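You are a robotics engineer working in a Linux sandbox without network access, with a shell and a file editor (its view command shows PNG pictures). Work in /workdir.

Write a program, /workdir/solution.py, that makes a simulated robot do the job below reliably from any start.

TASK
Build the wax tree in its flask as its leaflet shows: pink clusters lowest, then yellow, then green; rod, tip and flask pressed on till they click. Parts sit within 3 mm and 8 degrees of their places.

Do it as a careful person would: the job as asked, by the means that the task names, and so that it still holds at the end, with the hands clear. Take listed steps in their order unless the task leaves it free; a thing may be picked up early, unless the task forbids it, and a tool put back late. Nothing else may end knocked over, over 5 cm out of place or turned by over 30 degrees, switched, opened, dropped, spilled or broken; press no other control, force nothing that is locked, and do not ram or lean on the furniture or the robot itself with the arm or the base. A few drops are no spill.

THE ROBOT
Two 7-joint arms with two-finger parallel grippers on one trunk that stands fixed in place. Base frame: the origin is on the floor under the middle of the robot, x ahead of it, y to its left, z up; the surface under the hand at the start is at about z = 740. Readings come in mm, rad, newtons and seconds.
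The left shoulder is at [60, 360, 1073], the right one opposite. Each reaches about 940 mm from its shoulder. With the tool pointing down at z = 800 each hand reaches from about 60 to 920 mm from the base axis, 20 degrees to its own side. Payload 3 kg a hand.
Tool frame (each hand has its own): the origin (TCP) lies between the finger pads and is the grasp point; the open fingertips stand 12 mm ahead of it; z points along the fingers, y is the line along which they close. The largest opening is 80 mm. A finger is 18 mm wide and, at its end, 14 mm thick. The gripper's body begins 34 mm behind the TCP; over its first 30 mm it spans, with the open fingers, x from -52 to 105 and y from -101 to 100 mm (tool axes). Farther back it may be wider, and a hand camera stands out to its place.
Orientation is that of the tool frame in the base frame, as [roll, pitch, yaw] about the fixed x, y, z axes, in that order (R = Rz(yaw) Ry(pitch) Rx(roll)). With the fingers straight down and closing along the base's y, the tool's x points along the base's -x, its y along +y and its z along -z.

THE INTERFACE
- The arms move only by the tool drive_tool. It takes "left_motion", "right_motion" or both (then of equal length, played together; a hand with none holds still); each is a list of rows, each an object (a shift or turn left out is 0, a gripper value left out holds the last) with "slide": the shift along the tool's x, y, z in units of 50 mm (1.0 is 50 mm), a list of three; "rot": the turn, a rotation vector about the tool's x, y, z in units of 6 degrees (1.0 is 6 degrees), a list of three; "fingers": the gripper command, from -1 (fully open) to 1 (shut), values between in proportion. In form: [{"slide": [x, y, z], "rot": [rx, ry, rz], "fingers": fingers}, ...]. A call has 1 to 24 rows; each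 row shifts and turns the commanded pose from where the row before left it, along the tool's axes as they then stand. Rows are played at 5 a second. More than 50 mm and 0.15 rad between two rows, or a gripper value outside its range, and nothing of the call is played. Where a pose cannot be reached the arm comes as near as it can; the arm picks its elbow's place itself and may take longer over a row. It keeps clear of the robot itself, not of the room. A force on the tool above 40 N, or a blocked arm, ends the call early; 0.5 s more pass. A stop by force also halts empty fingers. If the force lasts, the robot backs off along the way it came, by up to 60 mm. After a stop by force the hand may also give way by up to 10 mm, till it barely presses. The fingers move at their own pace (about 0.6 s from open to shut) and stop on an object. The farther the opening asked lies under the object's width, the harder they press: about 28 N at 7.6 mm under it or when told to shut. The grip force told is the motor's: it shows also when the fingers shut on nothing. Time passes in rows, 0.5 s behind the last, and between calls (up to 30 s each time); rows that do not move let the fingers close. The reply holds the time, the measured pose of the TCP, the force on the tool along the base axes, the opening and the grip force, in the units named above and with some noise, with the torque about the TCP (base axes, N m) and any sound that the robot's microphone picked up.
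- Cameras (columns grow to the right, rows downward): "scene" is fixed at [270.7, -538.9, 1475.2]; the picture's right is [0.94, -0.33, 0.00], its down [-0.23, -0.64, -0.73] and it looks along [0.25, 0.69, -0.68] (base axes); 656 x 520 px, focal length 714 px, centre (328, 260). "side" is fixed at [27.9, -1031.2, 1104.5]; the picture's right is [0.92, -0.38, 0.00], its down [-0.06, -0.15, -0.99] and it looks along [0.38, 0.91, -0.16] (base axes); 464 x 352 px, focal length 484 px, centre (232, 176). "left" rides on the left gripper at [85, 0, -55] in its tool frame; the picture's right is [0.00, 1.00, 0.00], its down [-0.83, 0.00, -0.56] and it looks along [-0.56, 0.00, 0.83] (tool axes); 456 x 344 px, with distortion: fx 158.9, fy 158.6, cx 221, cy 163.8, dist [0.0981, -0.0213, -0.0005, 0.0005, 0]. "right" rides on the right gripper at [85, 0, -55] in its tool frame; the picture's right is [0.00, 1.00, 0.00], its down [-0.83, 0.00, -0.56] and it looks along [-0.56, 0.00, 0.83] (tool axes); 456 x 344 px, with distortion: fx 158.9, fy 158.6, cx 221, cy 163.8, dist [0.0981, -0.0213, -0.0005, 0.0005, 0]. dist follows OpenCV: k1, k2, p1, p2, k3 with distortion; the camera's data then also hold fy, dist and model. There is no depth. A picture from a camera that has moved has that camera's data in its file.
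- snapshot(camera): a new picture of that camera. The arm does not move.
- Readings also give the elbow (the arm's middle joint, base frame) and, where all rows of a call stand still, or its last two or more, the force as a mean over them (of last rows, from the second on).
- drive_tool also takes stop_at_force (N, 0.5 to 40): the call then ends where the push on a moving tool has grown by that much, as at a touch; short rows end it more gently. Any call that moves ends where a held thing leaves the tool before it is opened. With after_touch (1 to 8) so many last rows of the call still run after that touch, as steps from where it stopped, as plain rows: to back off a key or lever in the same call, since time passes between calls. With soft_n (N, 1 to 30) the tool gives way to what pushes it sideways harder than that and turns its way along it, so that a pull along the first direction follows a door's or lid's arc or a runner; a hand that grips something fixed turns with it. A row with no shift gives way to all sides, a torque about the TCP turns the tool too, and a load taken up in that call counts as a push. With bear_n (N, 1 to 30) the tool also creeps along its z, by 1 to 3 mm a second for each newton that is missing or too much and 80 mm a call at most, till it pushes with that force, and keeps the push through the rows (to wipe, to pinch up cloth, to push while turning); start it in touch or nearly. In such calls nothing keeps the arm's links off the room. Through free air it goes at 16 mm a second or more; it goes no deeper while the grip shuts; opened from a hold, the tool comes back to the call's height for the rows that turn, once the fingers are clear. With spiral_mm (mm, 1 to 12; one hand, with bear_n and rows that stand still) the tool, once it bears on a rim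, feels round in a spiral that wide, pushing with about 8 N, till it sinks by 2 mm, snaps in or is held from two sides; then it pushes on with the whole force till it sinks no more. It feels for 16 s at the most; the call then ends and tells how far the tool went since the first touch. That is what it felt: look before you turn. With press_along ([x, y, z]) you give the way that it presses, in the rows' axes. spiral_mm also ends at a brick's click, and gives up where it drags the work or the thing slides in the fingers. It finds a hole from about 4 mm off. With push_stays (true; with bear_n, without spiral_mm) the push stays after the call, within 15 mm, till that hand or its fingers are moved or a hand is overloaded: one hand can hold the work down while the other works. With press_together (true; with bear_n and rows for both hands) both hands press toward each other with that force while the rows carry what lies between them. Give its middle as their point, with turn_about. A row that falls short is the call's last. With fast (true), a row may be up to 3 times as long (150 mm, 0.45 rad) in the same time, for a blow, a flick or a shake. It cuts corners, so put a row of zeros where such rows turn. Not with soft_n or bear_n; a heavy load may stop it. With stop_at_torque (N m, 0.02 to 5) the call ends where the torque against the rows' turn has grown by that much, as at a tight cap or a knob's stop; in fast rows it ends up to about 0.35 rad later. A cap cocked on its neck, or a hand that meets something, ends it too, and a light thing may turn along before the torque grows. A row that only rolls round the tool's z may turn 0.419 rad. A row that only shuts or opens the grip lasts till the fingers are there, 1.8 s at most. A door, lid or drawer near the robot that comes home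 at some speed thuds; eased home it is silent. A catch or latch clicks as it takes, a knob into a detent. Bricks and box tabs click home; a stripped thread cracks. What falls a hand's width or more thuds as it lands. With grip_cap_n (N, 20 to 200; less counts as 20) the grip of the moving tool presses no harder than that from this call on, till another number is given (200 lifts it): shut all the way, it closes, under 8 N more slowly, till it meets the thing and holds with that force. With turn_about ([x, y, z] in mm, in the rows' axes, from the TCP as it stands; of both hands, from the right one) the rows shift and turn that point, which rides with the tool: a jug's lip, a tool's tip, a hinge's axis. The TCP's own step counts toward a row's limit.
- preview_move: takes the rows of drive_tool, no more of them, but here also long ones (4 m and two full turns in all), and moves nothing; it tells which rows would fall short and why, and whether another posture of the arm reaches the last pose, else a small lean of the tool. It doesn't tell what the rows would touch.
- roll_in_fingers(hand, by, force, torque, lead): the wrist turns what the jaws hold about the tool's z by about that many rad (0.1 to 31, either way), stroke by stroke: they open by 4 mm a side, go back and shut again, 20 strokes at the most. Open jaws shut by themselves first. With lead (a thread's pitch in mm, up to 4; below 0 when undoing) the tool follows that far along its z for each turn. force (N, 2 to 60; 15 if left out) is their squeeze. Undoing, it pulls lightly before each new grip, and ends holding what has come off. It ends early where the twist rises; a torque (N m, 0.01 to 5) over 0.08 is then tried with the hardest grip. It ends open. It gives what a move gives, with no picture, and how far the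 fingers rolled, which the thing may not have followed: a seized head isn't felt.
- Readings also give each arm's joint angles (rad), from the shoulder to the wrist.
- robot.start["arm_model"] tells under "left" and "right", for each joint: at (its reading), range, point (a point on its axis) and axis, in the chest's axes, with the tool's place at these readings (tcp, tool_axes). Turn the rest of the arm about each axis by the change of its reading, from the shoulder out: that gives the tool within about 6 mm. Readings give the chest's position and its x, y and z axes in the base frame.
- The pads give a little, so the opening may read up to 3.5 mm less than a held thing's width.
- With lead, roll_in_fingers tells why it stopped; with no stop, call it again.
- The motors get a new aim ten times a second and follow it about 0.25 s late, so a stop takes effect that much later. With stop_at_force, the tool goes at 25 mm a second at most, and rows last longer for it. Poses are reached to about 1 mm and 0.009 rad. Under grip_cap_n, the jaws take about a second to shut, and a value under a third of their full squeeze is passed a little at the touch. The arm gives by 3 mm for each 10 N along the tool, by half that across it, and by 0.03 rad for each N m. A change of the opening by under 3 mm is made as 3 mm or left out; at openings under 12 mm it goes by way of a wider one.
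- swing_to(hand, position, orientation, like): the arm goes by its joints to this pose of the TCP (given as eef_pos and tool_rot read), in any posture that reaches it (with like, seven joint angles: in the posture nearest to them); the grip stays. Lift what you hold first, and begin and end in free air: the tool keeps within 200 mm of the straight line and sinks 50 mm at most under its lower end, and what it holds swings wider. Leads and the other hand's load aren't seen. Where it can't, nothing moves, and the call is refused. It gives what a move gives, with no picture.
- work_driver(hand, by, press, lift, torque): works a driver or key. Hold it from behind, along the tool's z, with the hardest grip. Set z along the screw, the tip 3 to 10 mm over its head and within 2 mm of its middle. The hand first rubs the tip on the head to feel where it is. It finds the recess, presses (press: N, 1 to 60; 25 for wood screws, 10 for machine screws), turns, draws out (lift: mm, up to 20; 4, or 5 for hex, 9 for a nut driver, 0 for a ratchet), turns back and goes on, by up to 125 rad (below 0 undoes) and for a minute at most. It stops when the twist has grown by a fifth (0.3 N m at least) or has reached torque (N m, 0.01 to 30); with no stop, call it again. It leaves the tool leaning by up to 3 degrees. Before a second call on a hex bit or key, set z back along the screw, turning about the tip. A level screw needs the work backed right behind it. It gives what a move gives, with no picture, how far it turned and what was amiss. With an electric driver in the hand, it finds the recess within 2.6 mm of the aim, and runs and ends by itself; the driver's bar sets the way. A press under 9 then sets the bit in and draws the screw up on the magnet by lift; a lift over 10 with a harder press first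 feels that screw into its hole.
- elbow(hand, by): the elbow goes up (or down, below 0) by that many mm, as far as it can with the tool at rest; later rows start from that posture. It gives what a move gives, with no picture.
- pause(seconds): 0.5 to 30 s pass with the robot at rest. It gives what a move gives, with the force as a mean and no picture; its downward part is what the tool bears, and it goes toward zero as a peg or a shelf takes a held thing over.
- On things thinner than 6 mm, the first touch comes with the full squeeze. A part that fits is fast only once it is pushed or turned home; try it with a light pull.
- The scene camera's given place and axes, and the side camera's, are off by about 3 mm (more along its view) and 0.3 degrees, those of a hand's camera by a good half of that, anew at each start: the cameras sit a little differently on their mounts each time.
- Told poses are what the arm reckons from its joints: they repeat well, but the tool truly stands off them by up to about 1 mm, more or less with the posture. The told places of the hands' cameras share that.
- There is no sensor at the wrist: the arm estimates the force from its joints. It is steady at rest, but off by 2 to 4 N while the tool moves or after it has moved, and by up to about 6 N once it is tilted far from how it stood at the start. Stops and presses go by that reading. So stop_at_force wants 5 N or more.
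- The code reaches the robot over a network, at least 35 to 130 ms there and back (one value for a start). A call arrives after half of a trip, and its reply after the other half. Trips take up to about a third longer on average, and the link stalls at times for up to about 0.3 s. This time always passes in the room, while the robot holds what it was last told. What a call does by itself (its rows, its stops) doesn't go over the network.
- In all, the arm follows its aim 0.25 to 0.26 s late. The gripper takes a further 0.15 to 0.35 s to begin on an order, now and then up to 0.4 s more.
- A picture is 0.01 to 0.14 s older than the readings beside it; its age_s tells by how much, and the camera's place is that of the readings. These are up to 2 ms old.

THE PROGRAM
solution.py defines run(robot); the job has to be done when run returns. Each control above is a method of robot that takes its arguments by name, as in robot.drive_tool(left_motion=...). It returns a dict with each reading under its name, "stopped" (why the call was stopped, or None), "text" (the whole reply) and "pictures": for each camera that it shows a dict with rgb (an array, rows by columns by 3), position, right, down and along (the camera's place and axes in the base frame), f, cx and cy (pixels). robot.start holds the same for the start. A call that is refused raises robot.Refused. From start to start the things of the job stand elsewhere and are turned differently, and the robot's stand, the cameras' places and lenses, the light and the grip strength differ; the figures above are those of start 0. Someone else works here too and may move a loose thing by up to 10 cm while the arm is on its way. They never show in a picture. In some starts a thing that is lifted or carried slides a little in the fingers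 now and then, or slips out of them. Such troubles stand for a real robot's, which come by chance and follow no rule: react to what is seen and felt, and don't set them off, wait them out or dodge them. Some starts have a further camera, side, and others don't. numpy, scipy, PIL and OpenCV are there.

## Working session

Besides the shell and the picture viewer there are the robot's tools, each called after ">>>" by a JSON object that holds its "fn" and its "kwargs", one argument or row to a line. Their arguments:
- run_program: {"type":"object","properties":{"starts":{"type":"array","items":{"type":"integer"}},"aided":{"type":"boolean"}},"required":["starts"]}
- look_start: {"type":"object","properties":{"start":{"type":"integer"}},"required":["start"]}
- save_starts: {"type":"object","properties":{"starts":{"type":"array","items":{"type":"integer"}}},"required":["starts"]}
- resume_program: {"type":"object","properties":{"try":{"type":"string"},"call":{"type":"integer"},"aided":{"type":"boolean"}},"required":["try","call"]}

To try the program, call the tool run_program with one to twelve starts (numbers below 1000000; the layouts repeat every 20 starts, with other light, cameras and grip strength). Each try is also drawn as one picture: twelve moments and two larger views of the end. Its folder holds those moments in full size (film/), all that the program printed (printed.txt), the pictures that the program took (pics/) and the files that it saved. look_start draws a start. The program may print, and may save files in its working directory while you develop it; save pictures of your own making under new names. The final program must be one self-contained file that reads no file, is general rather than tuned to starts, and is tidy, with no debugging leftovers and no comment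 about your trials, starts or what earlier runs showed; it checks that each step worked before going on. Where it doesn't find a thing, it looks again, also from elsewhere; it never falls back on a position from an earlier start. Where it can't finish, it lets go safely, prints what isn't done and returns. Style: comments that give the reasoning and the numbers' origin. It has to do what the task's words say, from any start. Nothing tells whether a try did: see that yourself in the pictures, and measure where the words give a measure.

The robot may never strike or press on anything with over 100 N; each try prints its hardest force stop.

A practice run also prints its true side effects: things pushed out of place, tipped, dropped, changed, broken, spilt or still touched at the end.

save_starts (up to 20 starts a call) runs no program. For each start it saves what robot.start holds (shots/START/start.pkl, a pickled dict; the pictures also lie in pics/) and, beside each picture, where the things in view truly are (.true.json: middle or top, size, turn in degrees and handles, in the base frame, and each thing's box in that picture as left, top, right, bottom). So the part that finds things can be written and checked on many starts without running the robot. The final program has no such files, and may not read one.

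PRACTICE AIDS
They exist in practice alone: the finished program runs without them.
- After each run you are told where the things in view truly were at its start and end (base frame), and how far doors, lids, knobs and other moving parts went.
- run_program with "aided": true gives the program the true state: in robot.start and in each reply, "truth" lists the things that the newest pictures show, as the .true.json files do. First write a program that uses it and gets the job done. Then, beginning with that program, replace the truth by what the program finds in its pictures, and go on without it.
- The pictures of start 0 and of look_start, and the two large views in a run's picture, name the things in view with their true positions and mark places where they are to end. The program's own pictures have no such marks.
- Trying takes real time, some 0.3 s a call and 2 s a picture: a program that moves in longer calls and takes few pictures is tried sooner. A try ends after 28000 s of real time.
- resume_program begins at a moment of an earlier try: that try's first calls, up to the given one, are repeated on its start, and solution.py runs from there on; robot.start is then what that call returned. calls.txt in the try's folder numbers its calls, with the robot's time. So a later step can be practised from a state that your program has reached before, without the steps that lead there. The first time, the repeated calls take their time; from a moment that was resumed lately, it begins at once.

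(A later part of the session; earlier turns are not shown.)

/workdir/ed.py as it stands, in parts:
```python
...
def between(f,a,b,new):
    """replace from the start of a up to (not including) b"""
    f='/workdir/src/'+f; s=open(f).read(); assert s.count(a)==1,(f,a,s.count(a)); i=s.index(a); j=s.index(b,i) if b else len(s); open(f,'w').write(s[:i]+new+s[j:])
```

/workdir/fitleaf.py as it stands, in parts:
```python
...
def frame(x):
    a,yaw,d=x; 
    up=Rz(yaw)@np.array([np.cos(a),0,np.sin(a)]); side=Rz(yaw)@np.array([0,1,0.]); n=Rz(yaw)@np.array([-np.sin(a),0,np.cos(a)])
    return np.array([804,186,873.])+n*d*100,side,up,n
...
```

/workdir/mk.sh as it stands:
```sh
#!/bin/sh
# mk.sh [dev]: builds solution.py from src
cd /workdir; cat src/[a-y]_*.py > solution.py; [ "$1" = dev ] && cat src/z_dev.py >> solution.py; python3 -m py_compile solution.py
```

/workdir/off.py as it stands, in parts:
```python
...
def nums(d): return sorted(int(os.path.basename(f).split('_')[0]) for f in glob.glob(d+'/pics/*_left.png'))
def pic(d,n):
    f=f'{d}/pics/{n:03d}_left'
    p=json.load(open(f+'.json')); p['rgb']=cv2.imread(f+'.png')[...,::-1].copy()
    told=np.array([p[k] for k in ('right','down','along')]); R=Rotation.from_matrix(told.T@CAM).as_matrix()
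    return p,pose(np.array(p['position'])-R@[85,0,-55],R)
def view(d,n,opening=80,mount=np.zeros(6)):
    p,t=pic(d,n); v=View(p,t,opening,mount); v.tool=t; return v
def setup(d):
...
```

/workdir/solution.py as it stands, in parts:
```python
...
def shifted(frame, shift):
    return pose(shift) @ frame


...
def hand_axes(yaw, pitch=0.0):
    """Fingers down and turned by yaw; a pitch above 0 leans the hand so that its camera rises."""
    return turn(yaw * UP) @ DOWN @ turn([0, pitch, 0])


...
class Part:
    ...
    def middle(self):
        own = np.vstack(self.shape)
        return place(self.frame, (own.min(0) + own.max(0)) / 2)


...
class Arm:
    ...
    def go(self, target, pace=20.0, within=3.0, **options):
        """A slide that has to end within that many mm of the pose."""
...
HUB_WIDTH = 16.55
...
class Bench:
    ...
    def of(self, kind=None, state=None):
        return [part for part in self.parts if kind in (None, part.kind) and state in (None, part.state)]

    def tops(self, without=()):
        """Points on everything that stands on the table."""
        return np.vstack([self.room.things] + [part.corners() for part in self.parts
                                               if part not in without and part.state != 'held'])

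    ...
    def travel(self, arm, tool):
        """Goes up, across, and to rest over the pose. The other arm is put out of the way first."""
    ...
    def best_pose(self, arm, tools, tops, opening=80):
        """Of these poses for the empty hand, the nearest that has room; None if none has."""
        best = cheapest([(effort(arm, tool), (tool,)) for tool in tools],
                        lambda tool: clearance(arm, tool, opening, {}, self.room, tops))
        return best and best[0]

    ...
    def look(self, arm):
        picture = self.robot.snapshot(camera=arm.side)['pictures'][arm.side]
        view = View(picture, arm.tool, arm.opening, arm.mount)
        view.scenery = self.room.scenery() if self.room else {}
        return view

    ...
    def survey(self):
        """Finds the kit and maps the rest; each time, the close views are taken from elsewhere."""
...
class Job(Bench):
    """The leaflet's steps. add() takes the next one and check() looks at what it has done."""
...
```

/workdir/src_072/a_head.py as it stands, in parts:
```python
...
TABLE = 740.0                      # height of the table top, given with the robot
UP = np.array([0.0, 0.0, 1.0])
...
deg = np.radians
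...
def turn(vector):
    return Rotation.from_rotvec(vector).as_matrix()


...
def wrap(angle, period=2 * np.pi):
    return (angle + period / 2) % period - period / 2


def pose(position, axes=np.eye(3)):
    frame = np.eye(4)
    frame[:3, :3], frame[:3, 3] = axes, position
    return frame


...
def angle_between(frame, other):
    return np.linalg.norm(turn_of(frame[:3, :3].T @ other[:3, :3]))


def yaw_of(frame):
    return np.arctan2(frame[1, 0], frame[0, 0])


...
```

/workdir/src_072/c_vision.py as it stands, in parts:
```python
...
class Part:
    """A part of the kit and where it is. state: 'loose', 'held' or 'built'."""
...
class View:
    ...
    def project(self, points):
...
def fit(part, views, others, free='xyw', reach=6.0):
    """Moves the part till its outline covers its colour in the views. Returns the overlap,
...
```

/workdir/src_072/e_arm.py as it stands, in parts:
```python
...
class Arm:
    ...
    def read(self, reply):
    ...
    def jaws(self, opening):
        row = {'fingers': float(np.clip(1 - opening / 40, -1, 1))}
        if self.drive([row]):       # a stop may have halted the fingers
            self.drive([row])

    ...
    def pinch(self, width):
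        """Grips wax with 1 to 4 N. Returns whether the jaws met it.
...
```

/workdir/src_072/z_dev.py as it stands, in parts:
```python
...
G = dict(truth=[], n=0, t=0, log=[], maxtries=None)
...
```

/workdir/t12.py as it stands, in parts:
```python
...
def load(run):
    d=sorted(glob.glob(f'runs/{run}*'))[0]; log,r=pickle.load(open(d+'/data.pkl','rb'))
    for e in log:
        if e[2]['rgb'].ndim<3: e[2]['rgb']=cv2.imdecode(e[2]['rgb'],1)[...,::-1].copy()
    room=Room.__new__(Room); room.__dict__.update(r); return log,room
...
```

View /workdir/v/a.png

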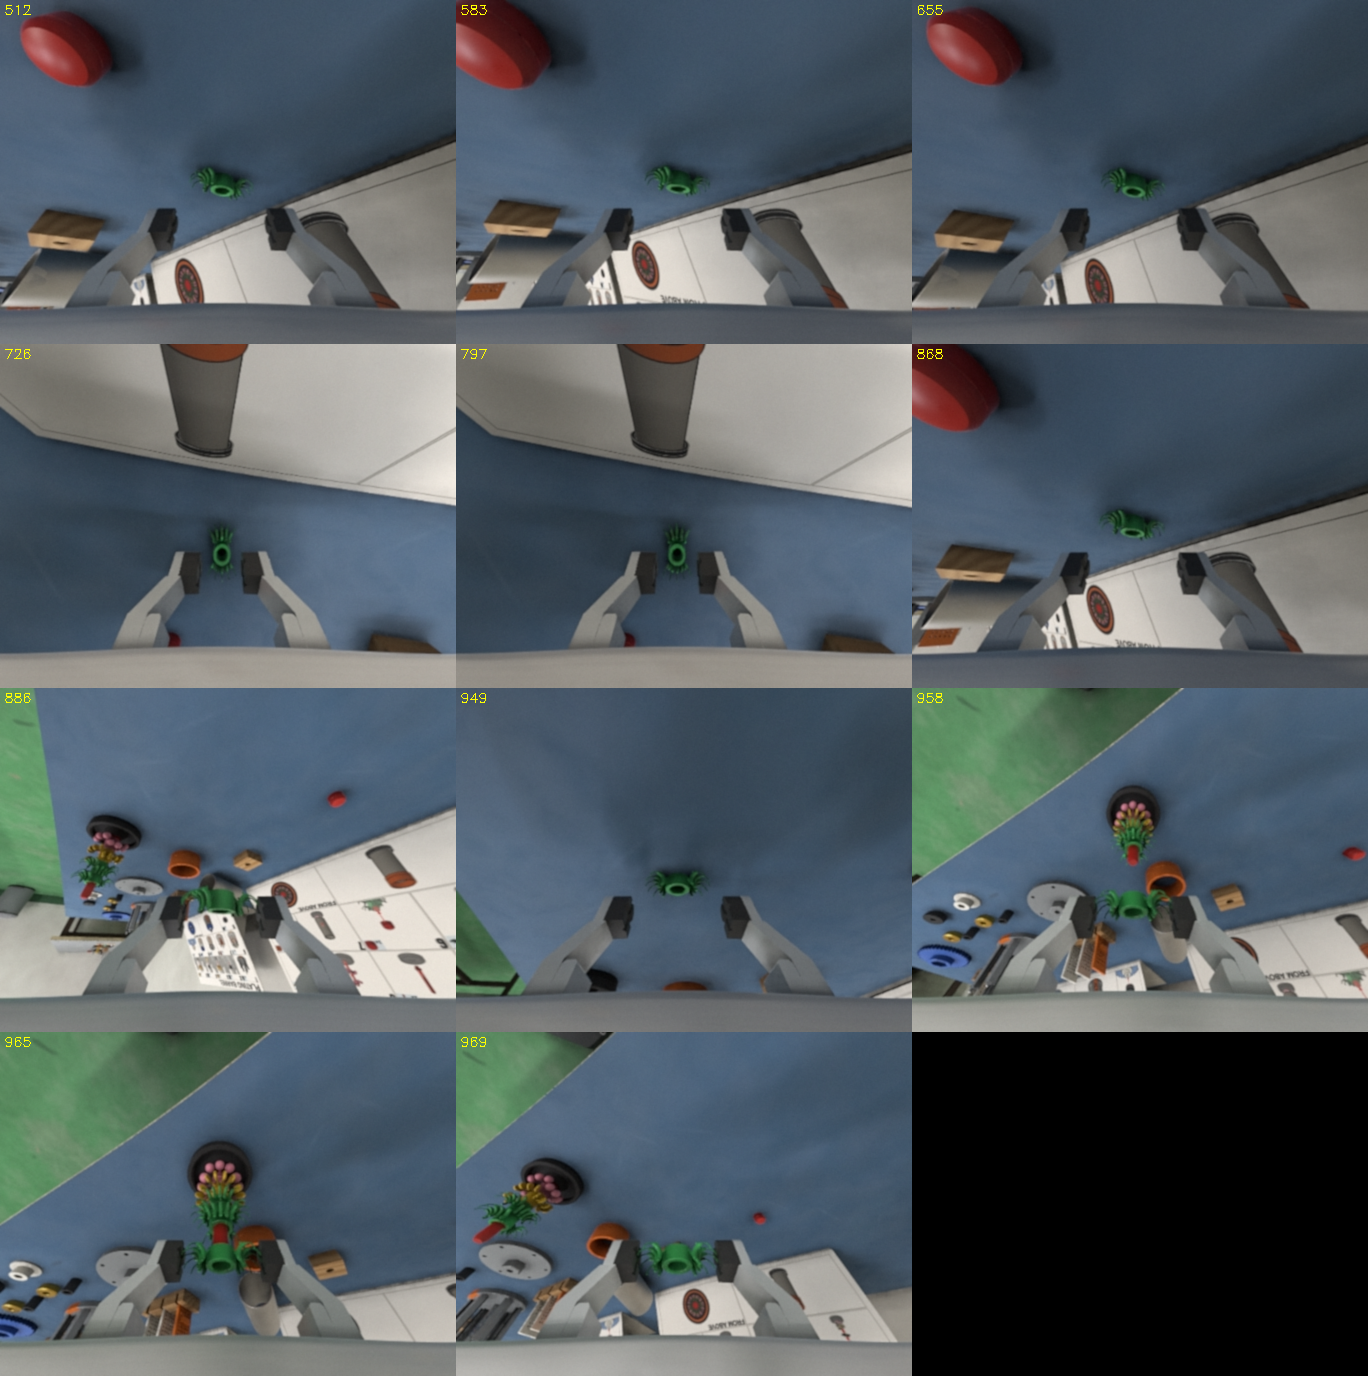

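>>> {"fn": "save_starts", "kwargs": {
  "starts": [1022,1026]
}}

```text
shots/1022: start.pkl, pics/000_scene.true.json, pics/000_right.true.json, pics/000_left.true.json, pics/000_side.true.json
shots/1026: start.pkl, pics/000_scene.true.json, pics/000_right.true.json, pics/000_left.true.json, pics/000_side.true.json
```

```bash
cd /workdir && cat src/c_vision.py
```

```text
# ---------------------------------------------------------------------------------------- vision
# Colours are told by their tint against the table's: (log red/green, log blue/green) less that of
# the table in the same picture, which takes out the light and the camera's cast. For each wax or
# rubber colour: the range of the tint's direction in degrees, and the strengths over which a pixel
# goes from table to part. Measured tints: pink (0.7, 0), red (1.35, -0.3), orange (1, -1),
# yellow (0.45, -1.3), green (-0.55, -0.7), and GREY for steel, black rubber and the walls.
TINTS = {'pink': (-25, 25, 0.25, 0.6), 'rod': (-30, 10, 0.4, 1.0), 'tip': (-30, 10, 0.4, 1.0),
         'sleeve': (-56, -32, 0.45, 0.95), 'yellow': (-92, -54, 0.35, 0.9),
         'green': (-165, -102, 0.15, 0.65)}
GREY = np.array([0.26, -0.22])
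ALIKE = [{'pink', 'rod', 'tip'}, {'base', 'flask'}]    # too near in tint to be told apart at an edge


def ramp(value, low, high):
    return np.clip((value - low) / (high - low), 0, 1).astype(np.float32)


class Part:
    """A part of the kit and where it is. state: 'loose', 'held' or 'built'."""

    def __init__(self, kind, frame, shape=None):
        self.kind, self.frame, self.state = kind, frame, 'loose'
        self.own_shape = shape

    @property
    def shape(self):
        """The pieces that can be seen: a rod that stands has its stub in a hole."""
        stands = self.kind == 'rod' and self.state != 'held' and self.frame[2, 2] > 0.7
        return self.own_shape or SHAPES[self.kind][int(stands):]

    def lies(self):
        return abs(self.frame[2, 2]) < 0.5

    def outline(self):
        """A copy to fit to pictures."""
        if self.kind == 'flask' and not self.lies():
            return Part('mouth' if self.state == 'held' else 'rim', self.frame)
        return Part(self.kind, self.frame, self.shape)

    def pieces(self):
        return [place(self.frame, piece) for piece in self.shape]

    def corners(self):
        return place(self.frame, np.vstack(self.shape))

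    def middle(self):
        own = np.vstack(self.shape)
        return place(self.frame, (own.min(0) + own.max(0)) / 2)


class View:
    """One picture of a hand camera, with the fingers masked."""

    def __init__(self, picture, tool, opening, mount):
        self.picture, self.masks, self.scenery = picture, {}, {}
        self.size = np.array(picture['rgb'].shape[1::-1])
        self.remount(mount)
        hand = [place(tool, piece) for piece in finger_shape(opening)]
        self.open = cv2.dilate(self.draw(hand), np.ones((5, 5))) == 0
        palm = self.project(place(tool, box((18,), (-100, -50, 0, 50, 100), (-34,))))
        self.open[int(palm[:, 1].min()) - 6:] = False

        # The table is the commonest bluish tint among what lies below the camera.
        logs = np.log(picture['rgb'].astype(np.float32) + 4)
        tint, shade = logs[..., [0, 2]] - logs[..., 1:2], logs.mean(2)
        bluish = self.open & (tint[..., 1] - tint[..., 0] > 0.12) & (tint[..., 1] > 0.02)
        bluish = bluish if bluish.any() else self.open
        counts, us, vs = np.histogram2d(*tint[bluish].T, bins=60, range=[[-0.8, 0.4], [-0.4, 0.8]])
        i, j = np.unravel_index(ndimage.gaussian_filter(counts, 1).argmax(), counts.shape)
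        table = self.open & (np.linalg.norm(tint - [us[i] + 0.01, vs[j] + 0.01], axis=2) < 0.08)
        table = table if table.any() else bluish
        self.tint = tint - np.median(tint[table], axis=0)
        self.shade = shade - np.median(shade[table])

    def remount(self, mount):
        """mount: the camera's shift and turn from its told place, in its own axes."""
        told = np.array([self.picture[name] for name in ('right', 'down', 'along')], float)
        self.position = np.asarray(self.picture['position']) + mount[:3] @ told
        self.axes = turn(mount[3:]) @ told

    def project(self, points):
        camera = self.picture
        local = (points - self.position) @ self.axes.T
        # What lies far outside the picture is drawn in to where the lens model still holds.
        depth = np.maximum(local[..., 2], np.hypot(local[..., 0], local[..., 1]) / 1.9 + 1e-6)
        x, y = local[..., 0] / depth, local[..., 1] / depth
        k1, k2, p1, p2, k3 = camera.get('dist', np.zeros(5))
        rr = x * x + y * y
        gain = 1 + rr * (k1 + rr * (k2 + rr * k3))
        x, y = (x * gain + 2 * p1 * x * y + p2 * (rr + 2 * x * x),
                y * gain + p1 * (rr + 2 * y * y) + 2 * p2 * x * y)
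        return np.stack([camera['f'] * x + camera['cx'],
                         camera.get('fy', camera['f']) * y + camera['cy']], -1)

    def draw(self, pieces, corner=(0, 0), size=None, fine=1):
        """How far the pieces cover each pixel of a window, drawn `fine` times finer."""
        width, height = self.size if size is None else size
        canvas = np.zeros((height * fine, width * fine), np.uint8)
        if pieces:
            pixels = (self.project(np.vstack(pieces)) - corner + 0.5) * fine - 0.5
            pixels = np.round(pixels * 16).astype(np.int32)
            for piece in np.split(pixels, np.cumsum([len(piece) for piece in pieces])[:-1]):
                cv2.fillConvexPoly(canvas, cv2.convexHull(piece), 255, shift=4)
        canvas = cv2.resize(canvas, (int(width), int(height)), interpolation=cv2.INTER_AREA)
        return canvas.astype(np.float32) / 255

    def mask(self, kind):
        """For each pixel, from 0 to 1, how far it has the colour of that kind of part."""
        if kind not in self.masks:
            strength = np.linalg.norm(self.tint, axis=2)
            if kind in TINTS:
                first, last, low, high = TINTS[kind]
                hue = np.degrees(np.arctan2(self.tint[..., 1], self.tint[..., 0]))
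                mask = ramp(strength, low, high) * ramp(np.minimum(hue - first, last - hue), -2, 3)
                if kind == 'pink':      # red is a stronger pink that leans to yellow
                    mask *= 1 - ramp(strength, 0.9, 1.1) * ramp(hue, -4, -8)
            elif kind == 'rim':
                # What is much darker than the table is levelled, or its grain would count as ridges.
                ridge = cv2.morphologyEx(np.maximum(self.shade, -0.5), cv2.MORPH_TOPHAT, np.ones((9, 9)))
                mask = ramp(ridge, 0.15, 0.45) * ramp(np.linalg.norm(self.tint - GREY, axis=2), 0.4, 0.3)
            elif kind == 'mouth':
                mask = ramp(self.shade, -0.35, -0.65)
            elif kind == 'table':
                mask = ramp(strength, 0.16, 0.08)
            else:
                grey = ramp(np.linalg.norm(self.tint - GREY, axis=2), 0.27, 0.13)
                mask = grey * ramp(self.shade, -0.15, -0.4) if kind == 'base' else grey
            self.masks[kind] = mask * self.open
        return self.masks[kind]

    def sample(self, image, points):
        """The image's values where the points show; 0 outside of it."""
        pixels = self.project(points)
        return ndimage.map_coordinates(image.astype(np.float32),
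                                       [pixels[..., 1], pixels[..., 0]], order=1)


class Window:
    """The piece of a view round one part, without what may hide the part or be taken for it."""

    def __init__(self, view, part, others, reach):
        self.view, self.shape = view, part.shape
        corners = part.corners()
        pixels = view.project(corners)
        self.scale = view.picture['f'] / np.linalg.norm(part.middle() - view.position)   # px a mm
        border = reach * self.scale + 4
        self.corner = np.clip(pixels.min(0) - border, 0, view.size - 2).astype(int)
        end = np.clip(pixels.max(0) + border, self.corner + 2, view.size).astype(int)
        self.size = end - self.corner
        self.fine = int(np.clip(320 // self.size.max(), 2, 5))
        alike = next((kinds for kinds in ALIKE if part.kind in kinds), {part.kind})
        # Its like on the tree overlap it too much to be masked, so they are drawn with it.
        kin = [other for other in others if other is not part and other.kind == part.kind
               and other.state == 'built' and other.kind in CLUSTERS]
        hiding = [piece for other in others if other is not part and other not in kin
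                  and (other.kind in alike or other.corners()[:, 2].max() > corners[:, 2].min() + 3)
                  for piece in other.pieces()]
        hiding += view.scenery.get(part.kind, [])
        area = np.s_[self.corner[1]:end[1], self.corner[0]:end[0]]
        hidden = cv2.dilate(view.draw(hiding, self.corner, self.size), np.ones((5, 5))) > 0
        self.known = (view.open[area] & ~hidden).astype(np.float32)
        self.colour = view.mask(part.kind)[area] * self.known
        whole = np.ptp(pixels, axis=0).prod()
        framed = np.ptp(np.clip(pixels, 0, view.size), axis=0).prod() / max(whole, 1)
        alone = view.draw(part.pieces(), self.corner, self.size, self.fine)
        self.seen = framed * (alone * self.known).sum() / max(alone.sum(), 1)
        self.kin = view.draw([piece for other in kin for piece in other.pieces()],
                             self.corner, self.size, self.fine)

    def drawn(self, frame):
        pieces = [place(frame, piece) for piece in self.shape]
        return np.maximum(self.view.draw(pieces, self.corner, self.size, self.fine), self.kin)

    def misfit(self, frame, blur):
        return cv2.GaussianBlur(self.drawn(frame) * self.known - self.colour, (0, 0), blur).ravel()

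    def overlap(self, frame):
        """Common area of outline and colour over their mean area: 1 for a perfect fit."""
        drawn, colour = (cv2.GaussianBlur(image, (0, 0), 1.0)
                         for image in (self.drawn(frame) * self.known, self.colour))
        return 2 * np.minimum(drawn, colour).sum() / max(drawn.sum() + colour.sum(), 1)


def fit(part, views, others, free='xyw', reach=6.0):
    """Moves the part till its outline covers its colour in the views. Returns the overlap,
    or None where no view shows enough of it.

    free: x, y, z for shifts along and u, v, w for turns about the base axes.
    reach: about how far the part may be off.
    """
    windows = [Window(view, part, others, reach) for view in views]
    windows = [window for window in windows if window.seen > 0.3]
    if not windows:
        return None
    scale = max(window.scale for window in windows)
    middle, radius = part.middle(), np.ptp(part.corners(), axis=0).max() / 2
    # A step of one unit moves the outline by about half a pixel.
    units = np.diag([1, 1, 1, 1 / radius, 1 / radius, 1 / radius]) * 0.5 / scale
    units = units[['xyzuvw'.index(name) for name in free]]

    def moved(steps):
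        change = steps @ units
        return pose(middle + change[:3], turn(change[3:])) @ shifted(part.frame, -middle)

    def misfit(steps, blur):
        return np.concatenate([window.misfit(moved(steps), blur) for window in windows])

    steps = np.zeros(len(free))
    for blur in (max(1.5, reach * scale / 2), 1.0):       # Gauss-Newton, blurred at first
        for _ in range(6):
            rest = misfit(steps, blur)
            slopes = np.stack([misfit(steps + unit, blur) - misfit(steps - unit, blur)
                               for unit in np.eye(len(free))], 1) / 2
            normal = slopes.T @ slopes
            step = np.linalg.solve(normal + np.eye(len(free)) * (1e-3 * normal.max() + 1e-6),
                                   -slopes.T @ rest)
            steps += np.clip(step, -4 * blur, 4 * blur)
            if np.abs(step).max() < 0.15 * blur:
                break
    part.frame = moved(steps)
    return float(np.average([window.overlap(part.frame) for window in windows],
                            weights=[window.seen * window.scale for window in windows]))


# For each cluster seen from above: the ring in which its patterns show as spokes, and differences
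# of red, green and blue that are all above 0 for its colour alone.
SPOKES = {'pink': ((18, 23), [(1, -1, 0), (0, -0.7, 1)]), 'yellow': ((18, 23), [(0, 1, -1), (1, 0, -1)]),
          'green': ((15, 24), [(-1, 1, 0), (0, 1, -1)])}


def match_turns(part, view, others, play):
    """How well a view down the rod agrees with that cluster turned by each of -90 to 89 degrees,
    how well it agrees with the cluster not being there, and how far off its place the cluster
    seems to be. That is tried up to `play` mm each way: 1 mm off, the spokes no longer match."""
    radii, mixes = SPOKES[part.kind]
    ring = place(part.frame, np.stack([circle(radius, 5, 360) for radius in np.linspace(*radii, 10)]))

    def cover(other):
        return view.sample(view.draw(other.pieces(), fine=3), ring)

    def spokes(image):
        image = ndimage.gaussian_filter1d(image, 1.2, mode='wrap')
        pattern = ((image - np.average(image, 1, known + 1e-6)[:, None]) * known).ravel()
        return pattern / (np.linalg.norm(pattern) + 1e-9)

    known, kin = view.sample(view.open, ring), np.zeros(ring.shape[:2])
    for other in others:
        levels = (other.corners()[:, 2].max() - part.corners()[:, 2].max()) / HUB
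        if other.kind == part.kind and other is not part:
            kin = np.maximum(kin, cover(other) * 1.6 ** levels)     # each lies in the shade of the next
        elif levels > 0.5:
            known *= ndimage.minimum_filter1d(1 - cover(other), 5, mode='wrap')
    colour = np.maximum((view.picture['rgb'] @ np.transpose(mixes)).min(2), 0)
    steps = np.arange(-play, play + 0.1, 0.5)
    shifts = box(steps, steps, (0,))
    seen = np.array([spokes(view.sample(colour, ring + shift)) for shift in shifts])
    own = np.maximum(cover(part), np.roll(cover(part), 180, 1))
    matches = np.array([seen @ spokes(np.maximum(np.roll(own, angle, 1), kin)) for angle in range(-90, 90)])
    return matches.max(1), (seen @ spokes(kin)).max(), shifts[matches.max(0).argmax()]


def calibrate(views, parts):
    """The camera's offset on its mount: that which makes the views agree on the small parts."""
    marks = [part for part in parts if part.kind in ('pink', 'yellow', 'green', 'tip')]
    sightings = []
    for view, (index, mark) in itertools.product(views, enumerate(marks)):
        probe = Part(mark.kind, mark.frame)
        others = [part for part in parts if part is not mark]
        if Window(view, probe, others, 0).seen > 0.95 and fit(probe, [view], others, 'xy') > 0.6:
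            sightings.append((view, index, view.project(probe.middle())))
    middles = np.array([mark.middle() for mark in marks])

    def misfit(values):
        for view in views:
            view.remount(values[:6])
        points = middles + np.pad(values[6:].reshape(-1, 2), ((0, 0), (0, 1)))
        errors = [(view.project(points[index]) - pixel) / 0.3 for view, index, pixel in sightings]
        # The mount is told to be off by some 2 mm and 0.2 degrees.
        return np.concatenate(errors + [values[:3] / 2, values[3:6] / deg(0.3), values[6:] / 10])

    return optimize.least_squares(misfit, np.zeros(6 + 2 * len(marks)), loss='soft_l1',
                                  x_scale='jac').x[:6]
```

```bash
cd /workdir
cat > t48.py <<'E'
from off import *
np.set_printoptions(precision=1,suppress=True,linewidth=200)
T=json.load(open('shots/1026/pics/000_scene.true.json'))
T=T if isinstance(T,list) else T.get('things',T)
for t in T:
    if 'earring' in t['name']: print(t)
g=[t for t in T if 'earring' in t['name'] and t['centre'][0]>800][0]
F=pose([*g['centre'][:2],TABLE],turn(deg(g['yaw'])*UP))
d='runs/072_start1026'; m=setup(d); print(m)
for a,b in ((506,512),(578,583),(650,655),(721,726),(792,797),(863,868)):
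    vs=[view(d,a,80,m),view(d,b,55.8 if b not in (726,797) else 25.5,m)]
    p=Part('green',F.copy()); o=fit(p,vs,[],'xyw',3)
    t=vs[1].tool; R=t[:3,:3]
    print(b,'ov %.2f'%o,(p.frame-F)[:3,3],np.degrees(wrap(yaw_of(p.frame)-yaw_of(F))).round(1),'pitch',np.degrees(np.arcsin(R[2,0])).round(),'off',np.degrees(wrap(np.arctan2(R[1,1],R[0,1])-yaw_of(p.frame),np.pi)).round(),'side',np.degrees(angle_between(vs[0].tool,t)).round(), 'err in tool',(p.frame-F)[:3,3]@R)
E
python3 t48.py
```

```text
{'name': 'earring cluster', 'centre': [828.0, 171.0, 746.0], 'size': [47.0, 29.0, 12.0], 'yaw': -175.0, 'tilt': 0, 'foot_top_z': [740.0, 752.0], 'box': [411, 342, 438, 368]}
{'name': 'earring cluster', 'centre': [610.0, 153.0, 746.0], 'size': [47.0, 29.0, 12.0], 'yaw': -51.0, 'tilt': 0, 'foot_top_z': [740.0, 752.0], 'box': [341, 255, 359, 275]}
{'name': 'earring cluster', 'centre': [721.0, 381.0, 746.0], 'size': [47.0, 29.0, 12.0], 'yaw': 164.0, 'tilt': 0, 'foot_top_z': [740.0, 752.0], 'box': [472, 246, 491, 267]}
{'name': 'earring cluster', 'centre': [597.0, 305.0, 746.0], 'size': [47.0, 29.0, 12.0], 'yaw': 21.0, 'tilt': 0, 'foot_top_z': [740.0, 752.0], 'box': [402, 216, 424, 236]}
[ 0.5  2.6  1.8 -0.   0.   0. ]
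512 ov 0.85 [ 0.5 -2.   0. ] -5.1 pitch -15.0 off 38.0 side 13.0 err in tool [-1.8 -0.9  0.5]
583 ov 0.86 [ 0.6 -2.5  0. ] -7.9 pitch -22.0 off 41.0 side 9.0 err in tool [-2.1 -1.   0.9]
655 ov 0.86 [ 0.9 -1.8  0. ] -5.6 pitch -15.0 off 39.0 side 13.0 err in tool [-1.9 -0.4  0.5]
726 ov 0.78 [ 0.4 -1.2  0. ] 2.4 pitch 25.0 off -90.0 side 3.0 err in tool [0.3 1.2 0.1]
797 ov 0.78 [ 0.2 -1.4  0. ] 2.3 pitch 26.0 off -89.0 side 5.0 err in tool [0.  1.4 0. ]
868 ov 0.85 [ 1.3 -1.9  0. ] -7.6 pitch -22.0 off 41.0 side 10.0 err in tool [-2.2 -0.2  0.9]
```

```bash
cd /workdir && cat > t49.py <<'E'
import glob,re
for f in sorted(glob.glob('runs/0[4-7]*/log.txt')):
    L=open(f).read().splitlines()
    for i,l in enumerate(L):
        m=re.search(r'PICK (\w+) (green|pink|yellow) (\[.*?\]) cost (\d+) w ([\d.]+) z \[(.*)\]',l)
        if m and float(m[6].split(',')[2])>-0.995:
            out='';err=''
            for k in L[i+1:i+60]:
                if 'meas' in k and 'loose' in k: err=k[k.index('err'):] if 'err' in k else ''
                if 'holds' in k or 'Step' in k or 'crack' in k: out+=k.split(']')[-1][:40]
                if 'holds' in k or 'Step' in k: break
            if m[2]=='green' or 'holds' not in out: print(f.split('/')[1],m[1][0],m[2],m[3][:14],m[4],m[5],m[6],'|',err[:32],'|',out)
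E
python3 t49.py
```

```text
040_start51 l green [305.7 317.4 7 26 16.6 -0.41, 0.28, -0.87 | err 0.2 0.5 0.0 yaw -0.1 tilt 0 |    holds 16.3 2.4
040_start53 l green [851.2 178.2 7 23 46.8 0.2, 0.16, -0.97 | err 0.5 0.4 0.0 yaw -0.4 tilt 0 |    holds 46.2 1.2
040_start58 l green [359.7 285.5 7 25 46.8 -0.14, -0.03, -0.99 | err -0.2 0.8 0.0 yaw 0.3 tilt 0 |    holds 46.4 0.7
042_start68 l green [649.8 132.  7 24 16.6 0.37, 0.05, -0.93 | err 0.0 -0.1 0.0 yaw 0.4 tilt 0 |    holds 16.5 1.5
042_start70 l green [339.8 179.1 7 22 46.8 -0.14, -0.02, -0.99 | err 0.6 0.1 0.0 yaw 0.2 tilt 0 |    holds 46.4 1.3
042_start70 l green [338.  338.7 7 24 16.6 -0.26, 0.27, -0.93 | err 0.7 0.7 0.0 yaw -0.4 tilt 0 |    holds 16.7 2.6
042_start76 l green [590.7  40.2 7 24 16.6 0.37, -0.07, -0.93 | err -0.1 1.8 0.0 yaw 0.1 tilt 0 |    holds 16.2 2.4
044_start20 l green [329.1 207.2 7 22 46.8 -0.12, 0.07, -0.99 | err -0.4 -0.2 0.0 yaw -0.5 tilt  |    holds 46.4 1.0
044_start72 l green [558.2 250.4 7 23 46.8 0.11, -0.08, -0.99 | err 0.3 0.5 0.0 yaw 1.2 tilt 0 |    holds 46.5 0.8
044_start76 l green [590.7  40.3 7 24 16.6 0.37, -0.07, -0.93 | err -0.3 1.6 0.0 yaw -0.2 tilt 0 |    holds 16.2 2.2
045_start206 l green [829.7 169.8 7 24 16.6 0.37, 0.02, -0.93 | err 0.1 0.1 0.0 yaw 0.5 tilt 0 |    holds 16.4 1.1
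045_start208 l green [649.9 131.4 7 24 16.6 0.37, 0.05, -0.93 | err -0.2 -0.4 0.0 yaw -0.3 tilt  |  heard: crackStep 10 (green): the jaws missed the gre
045_start208 l green [650.2 132.  7 27 46.8 0.19, -0.17, -0.97 | err 0.5 -0.9 0.0 yaw -10.3 tilt  | Step 10 (green): the jaws missed the gre
045_start208 l green [649.9 131.7 7 24 16.6 -0.37, -0.0, -0.93 | err -0.0 0.1 0.0 yaw 0.1 tilt 1 | Step 10 (green): the jaws missed the gre
045_start208 l green [650.4 132.2 7 24 16.6 0.37, 0.07, -0.93 | err 0.2 0.4 0.0 yaw -0.4 tilt 1 | Step 10 (green): the jaws missed the gre
045_start208 l green [650.  132.1 7 24 16.6 -0.37, -0.01, -0.93 | err -0.3 0.4 0.0 yaw 0.5 tilt 1 | Step 10 (green): the jaws missed the gre
045_start208 l green [650.2 132.2 7 27 46.8 0.19, -0.18, -0.97 | err 0.3 -0.7 0.0 yaw -10.1 tilt  | Step 10 (green): the jaws missed the gre
045_start208 l green [650.  132.2 7 24 16.6 0.37, 0.07, -0.93 | err -0.0 0.4 0.0 yaw 1.4 tilt 1 | Step 10 (green): the jaws missed the gre
045_start208 l green [650.  132.1 7 24 16.6 -0.37, -0.01, -0.93 | err -0.1 0.6 0.0 yaw 0.6 tilt 1 | Step 10 (green): the jaws missed the gre
045_start210 l green [338.7 337.9 7 24 16.6 -0.29, 0.24, -0.93 | err 0.6 0.3 0.0 yaw -0.5 tilt 0 |    holds 16.3 1.2
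045_start211 l green [305.7 317.4 7 26 16.6 -0.38, 0.32, -0.87 | err 0.1 0.3 0.0 yaw 0.7 tilt 0 |    holds 16.0 3.4
045_start213 l green [849.9 178.  7 23 46.8 0.2, 0.16, -0.97 | err 0.4 1.1 0.0 yaw -0.1 tilt 0 |    holds 46.4 1.2
045_start218 l green [360.6 285.5 7 25 46.8 -0.22, -0.14, -0.97 | err 0.6 1.1 0.0 yaw 0.3 tilt 0 |    holds 46.5 1.6
046_start208 l green [649.5 131.7 7 28 46.8 0.26, -0.27, -0.93 | err -0.2 -0.6 0.0 yaw -2.9 tilt  |    holds 46.2 1.2
046_start211 l green [305.8 317.3 7 28 46.8 -0.4, -0.3, -0.87 | err 0.1 1.0 0.0 yaw 0.2 tilt 0 |    holds 46.3 1.5
047_start308 l green [650.1 131.2 7 28 46.8 0.26, -0.27, -0.93 | err 0.6 -1.1 0.0 yaw -2.7 tilt 0 |    holds 46.4 1.5
047_start311 l green [305.7 316.7 7 28 46.8 -0.4, -0.3, -0.87 | err 0.3 0.4 0.0 yaw 0.1 tilt 0 |    holds 46.5 1.7
048_start320 l green [328.8 207.5 7 23 46.8 -0.23, 0.12, -0.97 | err -0.5 0.8 0.0 yaw -1.0 tilt 0 |    holds 46.3 0.8
048_start323 l yellow [606.3  55.  7 34 16.6 0.02, 0.44, -0.9 | err -10.9 61.4 0.0 yaw -3.6 tilt | Step 6 (yellow): the yellow is not where
048_start326 l green [827.8 171.5 7 50 16.6 0.44, 0.02, -0.9 | err -0.1 -0.3 0.0 yaw 0.5 tilt 0 |    holds 16.1 4.2
048_start330 l green [338.7 337.7 7 26 46.8 -0.32, -0.38, -0.87 | err 0.9 0.4 0.0 yaw -0.3 tilt 0 |    holds 46.4 1.3
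048_start332 l green [558.4 250.4 7 23 46.8 0.11, -0.08, -0.99 | err 0.9 -0.1 0.0 yaw 0.9 tilt 0 |    holds 46.4 1.1
053_start326 l green [828.  171.7 7 50 16.6 0.44, 0.02, -0.9 | err 0.1 -0.4 0.0 yaw 0.3 tilt 0 |    holds 16.1 2.6
053_start346 l green [828.5 170.1 7 28 46.8 0.26, -0.27, -0.93 | err 0.3 -0.9 0.0 yaw -1.9 tilt 0 |    holds 46.2 1.0
053_start348 l green [649.  131.4 7 28 46.8 0.27, -0.26, -0.93 | err -0.5 -0.5 0.0 yaw -2.1 tilt  |    holds 46.2 1.0
053_start351 l green [305.9 317.5 7 28 46.8 -0.4, -0.3, -0.87 | err -0.1 1.3 0.0 yaw 0.3 tilt 0 |    holds 46.2 1.3
053_start353 l green [850.3 177.  7 23 46.8 0.13, 0.06, -0.99 | err 0.8 0.5 0.0 yaw 0.1 tilt 0 |    holds 46.4 1.7
053_start356 l green [590.6  38.9 7 25 46.8 0.06, -0.13, -0.99 | err -0.3 -0.7 0.0 yaw -2.4 tilt  |    holds 46.4 1.3
053_start358 l green [359.  285.2 7 28 46.8 0.03, 0.37, -0.93 | err -0.2 -0.2 0.0 yaw -0.6 tilt  |    holds 46.2 1.0
060_start1006 l green [828.9 170.2 7 28 46.8 0.24, -0.29, -0.93 | err 0.7 -0.9 0.0 yaw -1.1 tilt 0 |    holds 45.9 2.4 True
060_start1008 l green [649.9 132.  7 28 46.8 0.26, -0.27, -0.93 | err 0.4 -0.4 0.0 yaw -2.5 tilt 0 |    holds 46.3 1.1 True
060_start211 l green [305.8 317.2 7 28 46.8 -0.42, -0.27, -0.87 | err 0.4 1.0 0.0 yaw 0.1 tilt 0 |    holds 46.3 0.9 True
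060_start346 l green [828.1 169.9 7 50 16.6 0.44, 0.02, -0.9 | err -0.3 -1.1 0.0 yaw 0.8 tilt 0 |    holds 16.1 3.6 True
071_start1018 l green [360.2 285.4 7 25 46.8 -0.22, -0.13, -0.97 | err 0.3 0.8 0.0 yaw -0.1 tilt 0 |    holds 46.5 1.5 True
071_start400 l green [329.1 206.9 7 23 46.8 -0.22, 0.14, -0.97 | err 0.3 -0.3 0.0 yaw -1.0 tilt 0 |    holds 46.3 1.3 True
071_start406 l green [829.1 169.7 7 28 46.8 0.23, -0.29, -0.93 | err 0.6 -1.3 0.0 yaw -1.9 tilt 0 |    holds 46.4 1.1 True
071_start408 l green [650.1 131.2 7 28 46.8 0.26, -0.27, -0.93 | err 0.2 -0.9 0.0 yaw -2.6 tilt 0 |    holds 46.5 0.7 True
```

```bash
cd /workdir && python3 - <<'E'
import cv2,numpy as np
def c(d,n,x,y,r=45):
    im=cv2.imread(f'runs/072_start{d}/pics/{n}_left.png')[y-r:y+r,x-r:x+r]
    im=cv2.resize(np.clip(im*1.6,0,255).astype(np.uint8),(360,360),interpolation=cv2.INTER_CUBIC); cv2.putText(im,str(n),(4,14),0,.5,(0,255,255),1); return im
cv2.imwrite('v/a.png',np.vstack([np.hstack([c(1026,726,222,208,30),c(1026,797,222,208,30),c(1026,583,220,182,36),c(1026,868,220,182,36)]),np.hstack([c(1022,539,218,195,40),c(1022,549,218,215,50),c(1022,563,218,232,50),c(1022,569,218,232,50)])]))
E
```

```text
(no output)
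```

View /workdir/v/a.png

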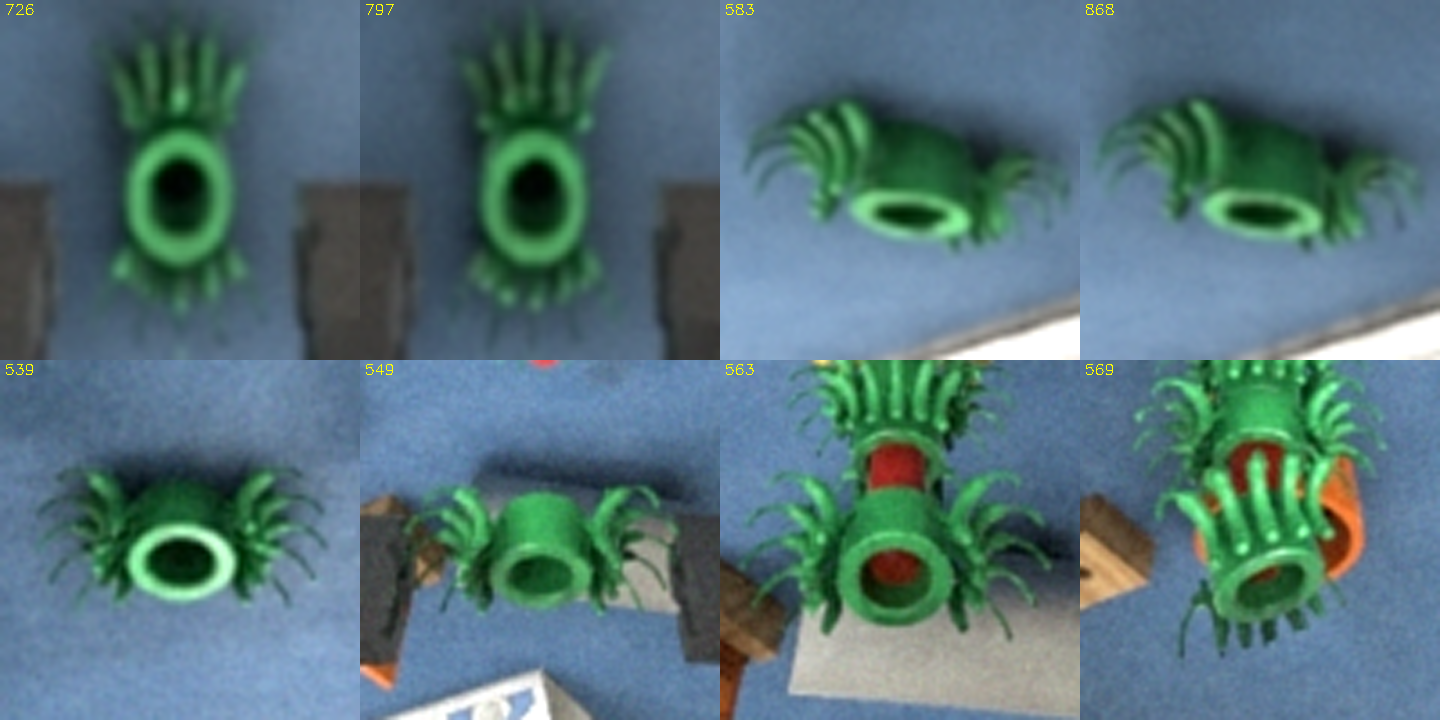

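```bash
cd /workdir && cat > t50.py <<'E'
from off import *
np.set_printoptions(precision=1,suppress=True,linewidth=200)
d='runs/072_start1026'; m=setup(d); C=np.array([828,171,746.]); ims=[]
for n in nums(d):
    if n>515: break
    p,t=pic(d,n); dist=np.linalg.norm(np.array(p['position'])-C)
    if dist<330:
        v=view(d,n,80,m); x,y=v.project(C); r=159*34/dist
        if not(10<x<446 and 10<y<300): continue
        print(n,t[:3,3],t[:3,2].round(2).tolist(),round(dist))
        M=np.array([[r/120,0,x-r],[0,r/120,y-r]])
        im=cv2.warpAffine(np.clip(p['rgb'][...,::-1]*1.5,0,255).astype(np.uint8),M,(240,240),flags=cv2.INTER_CUBIC|cv2.WARP_INVERSE_MAP); cv2.putText(im,str(n),(4,14),0,.5,(0,255,255),1); ims.append(im)
while len(ims)%6: ims.append(ims[0]*0)
cv2.imwrite('v/a.png',np.vstack([np.hstack(ims[i:i+6]) for i in range(0,len(ims),6)]))
E
python3 t50.py
```

```text
34 [624.6 202.5 908.5] [-0.0, -0.0, -1.0] 290
58 [753.8  18.5 885.1] [0.0, -0.01, -1.0] 294
152 [798.6 230.3 908. ] [-0.01, 0.0, -1.0] 228
158 [798.4 233.4 775.9] [-0.0, -0.0, -1.0] 169
301 [721.1 382.6 775.9] [-0.0, -0.0, -1.0] 316
431 [828.6 170.6 911.5] [0.44, 0.02, -0.9] 258
437 [829.6 171.9 779.1] [0.43, 0.04, -0.9] 131
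506 [826.9 171.6 909. ] [0.21, -0.16, -0.97] 217
512 [826.8 170.  777.7] [0.16, -0.21, -0.97] 115
```

View /workdir/v/a.png

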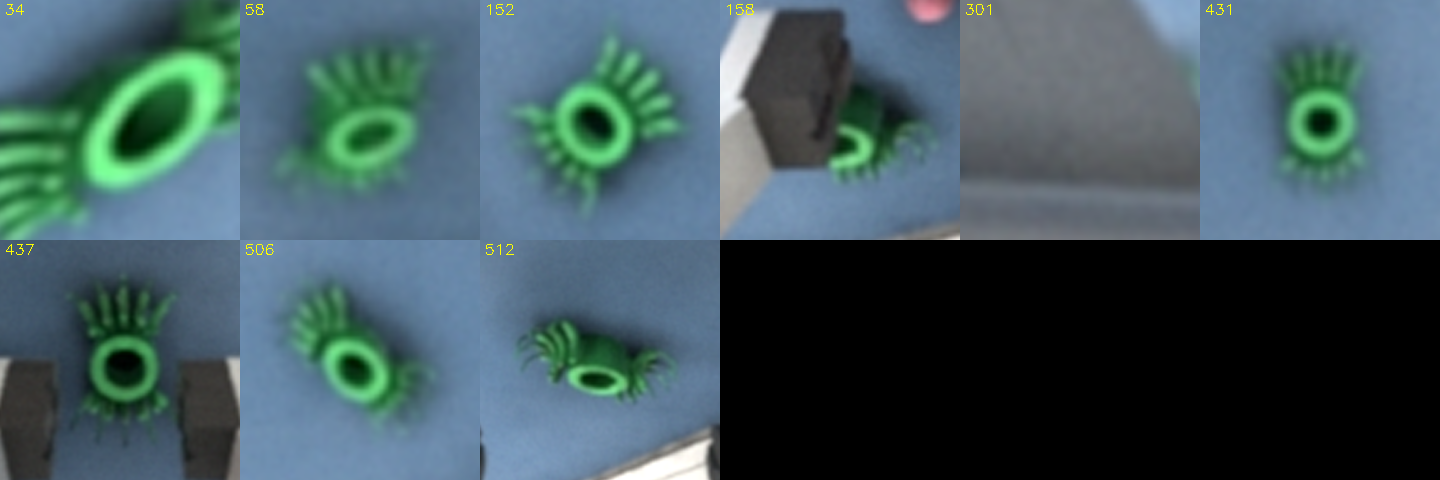

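```bash
cd /workdir && cat e6.py e9.py | head -70
cat > p_tmp.py <<'E'
from ed import *
between('e_arm.py','    def pinch(self, width):',None,'''    def pinch(self, width, sooner=0.0):
        """Grips wax with 1 to 4 N. Returns whether the jaws met it, which may be that much sooner.

        Wax cracks under the 20 N that come once the opening asked is 1 mm under its width. The
        jaws' least step is 3 mm, though, and is made for an order of 2: so from 2 mm over the
        width an order for just the width takes them in by that 1 mm without asking for it.
        Where they meet nothing, they feel again for a width that is 0.4 mm less.
        """
        for guess in np.arange(width + sooner, width - 1.3, -0.4):
            self.jaws(guess + 2.0)
            if self.squeeze < 1.0:
                self.jaws(max(self.opening - 2.2, guess - 0.7))
            if self.squeeze >= 0.7:
                return True
            self.jaws(guess + 6)
        return False
''')
E
python3 p_tmp.py; tail -22 src/e_arm.py
```

```text
import pickle
MOUNT=[-0.8042, 1.3403, -1.0573, 0.000183, -0.000173, 0.001466]
def stub(robot, foot=(515,-51)):
    job = Job(robot); job.left.mount = np.array(MOUNT); job.left.jaws(80)
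    job.left.go(shifted(job.left.tool, max(0, 950 - job.left.tool[2, 3]) * UP))
    views = job.views(job.left, SURVEY); job.room = Room(views); job.left.wall = job.room.wall
    for i, (k, s) in enumerate(zip(ORDER[:-1], SEATS)):
        p = Part(k, pose([*foot, 740 + s], turn(i * np.pi / 2 * UP))); p.state = 'built'; job.parts.append(p)
    job.pressed = {'rod', 'tip', 'flask'}
    for v in views: v.scenery = job.room.scenery()
    job.find_kit(views); job.room.map_things(views, job.parts); job.just_surveyed = True
    return job
def TS(job, tag):
    job.look(job.left); print(tag, G['n'], [(t['centre'], t['yaw'], t['tilt']) for t in G['truth'] if t['name'] == 'flask sleeve'], job.left.opening, job.left.squeeze)

_tt = fallen_tip
def fallen_tip(spot, views, others):
    if G['n'] > 800 or time.time() - T0 > 900: raise RuntimeError('enough')
    f = _tt(spot, views, others); print('TIP', G['n'], len(views), 'views: axis', f[:3, 2], 'mid', Part('tip', f).middle(), [(t['centre'], t['yaw'], t['tilt']) for t in G['truth'] if t['name'] == 'wax tip']); return f
G['tail'] = 40
def _run(robot):
    job = Job(robot); job.survey(); arm = job.left; job.handled.add('tip')
    for rep, pitch in enumerate(PITCHES):
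      try:
        tip = job.fetch('tip'); job.look(arm); print('in hand', [t['tilt'] for t in G['truth'] if t['name'] == 'wax tip'])
        for spot in job.free_spots(100):
            tools = [pose(spot + 62 * UP, hand_axes(y, deg(pitch))) for y in YAWS[rep::5]]
            tool = job.best_pose(arm, tools, job.tops(), 36)
            if tool is not None: break
        job.travel(arm, tool); arm.go(tool, stop_at_force=8); job.release(arm, 'loose')
      except Retry as e:
        print('Retry', G['n'], e); job.let_go()
      job.survey()
PITCHES = [80, 70, 85]
T0 = time.time()

    def clamp(self, width, give):
        """Grips with the full force, or a soft thing by `give` mm. Returns whether the jaws met it."""
        self.jaws(width - give if give else 0)
        return self.squeeze > 2 and max(width - give - 4, 2) < self.opening < width + 2

    def pinch(self, width, sooner=0.0):
        """Grips wax with 1 to 4 N. Returns whether the jaws met it, which may be that much sooner.

        Wax cracks under the 20 N that come once the opening asked is 1 mm under its width. The
        jaws' least step is 3 mm, though, and is made for an order of 2: so from 2 mm over the
        width an order for just the width takes them in by that 1 mm without asking for it.
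        Where they meet nothing, they feel again for a width that is 0.4 mm less.
        """
        for guess in np.arange(width + sooner, width - 1.3, -0.4):
            self.jaws(guess + 2.0)
            if self.squeeze < 1.0:
                self.jaws(max(self.opening - 2.2, guess - 0.7))
            if self.squeeze >= 0.7:
                return True
            self.jaws(guess + 6)
        return False
```

```bash
cd /workdir && cat > e11.py <<'E'

G['tail'] = 60
def _run(robot):
    T0 = time.time(); job = Job(robot); job.survey(); arm = job.left
    greens = sorted(job.of('green'), key=lambda p: -p.frame[0, 3])
    cases = [(26, 0, 0), (26, -2, 0), (26, 2, 0), (26, 0, -1), (32, 0, 0), (32, -2, 0), (32, 2, 0), (32, -4, 0), (32, 4, 0), (32, 0, -1.5), (32, 0, 1.5), (38, 0, 0), (38, 2, 0), (38, -2, 0)]
    for part in greens[:1]:
        for pitch, dx, dz in cases:
            if G['n'] > 1100 or time.time() - T0 > 900: return
            def tools():
                out = []
                for yaw in (0, np.pi):
                    axes = hand_axes(yaw, deg(pitch))
                    out.append(part.frame @ pose((7.3 + dz) * UP + dx * hand_axes(yaw)[:, 0] - axes @ [-5.5, 0, 12], axes))
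                return out
            tool = job.best_pose(arm, tools(), job.tops([part]), 26)
            if tool is None: print(pitch, dx, dz, 'no room'); continue
            job.travel(arm, tool); arm.jaws(27); job.look(arm)
            t = min((t for t in G['truth'] if t['name'].startswith('earring')), key=lambda t: np.linalg.norm(part.middle() - t['centre']))
            part.frame = pose([*t['centre'][:2], TABLE], turn((yaw_of(part.frame) + wrap(deg(t['yaw']) - yaw_of(part.frame), np.pi)) * UP))
            tool = min(tools(), key=lambda x: angle_between(x, tool))
            arm.go(shifted(tool, 15 * UP), within=0.8, stop_at_force=8); arm.go(tool, within=0.8, stop_at_force=8)
            n = G['n']; r = arm.pinch(HUB_WIDTH, 4.8); o, s = arm.opening, arm.squeeze
            arm.go(shifted(tool, 15 * UP), 8); job.look(arm)
            t = min((t for t in G['truth'] if t['name'].startswith('earring')), key=lambda t: np.linalg.norm(part.middle() - t['centre']))
            print(pitch, dx, dz, r, o, s, 'calls', G['n'] - n, t['centre'], t['yaw'], t['tilt'], t['size'])
            arm.go(tool, 4, within=1); arm.jaws(27); arm.go(shifted(tool, 30 * UP), 10)
E
./mk.sh dev && cat e11.py >> solution.py && python3 -m py_compile solution.py
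```

```text
(no output)
```

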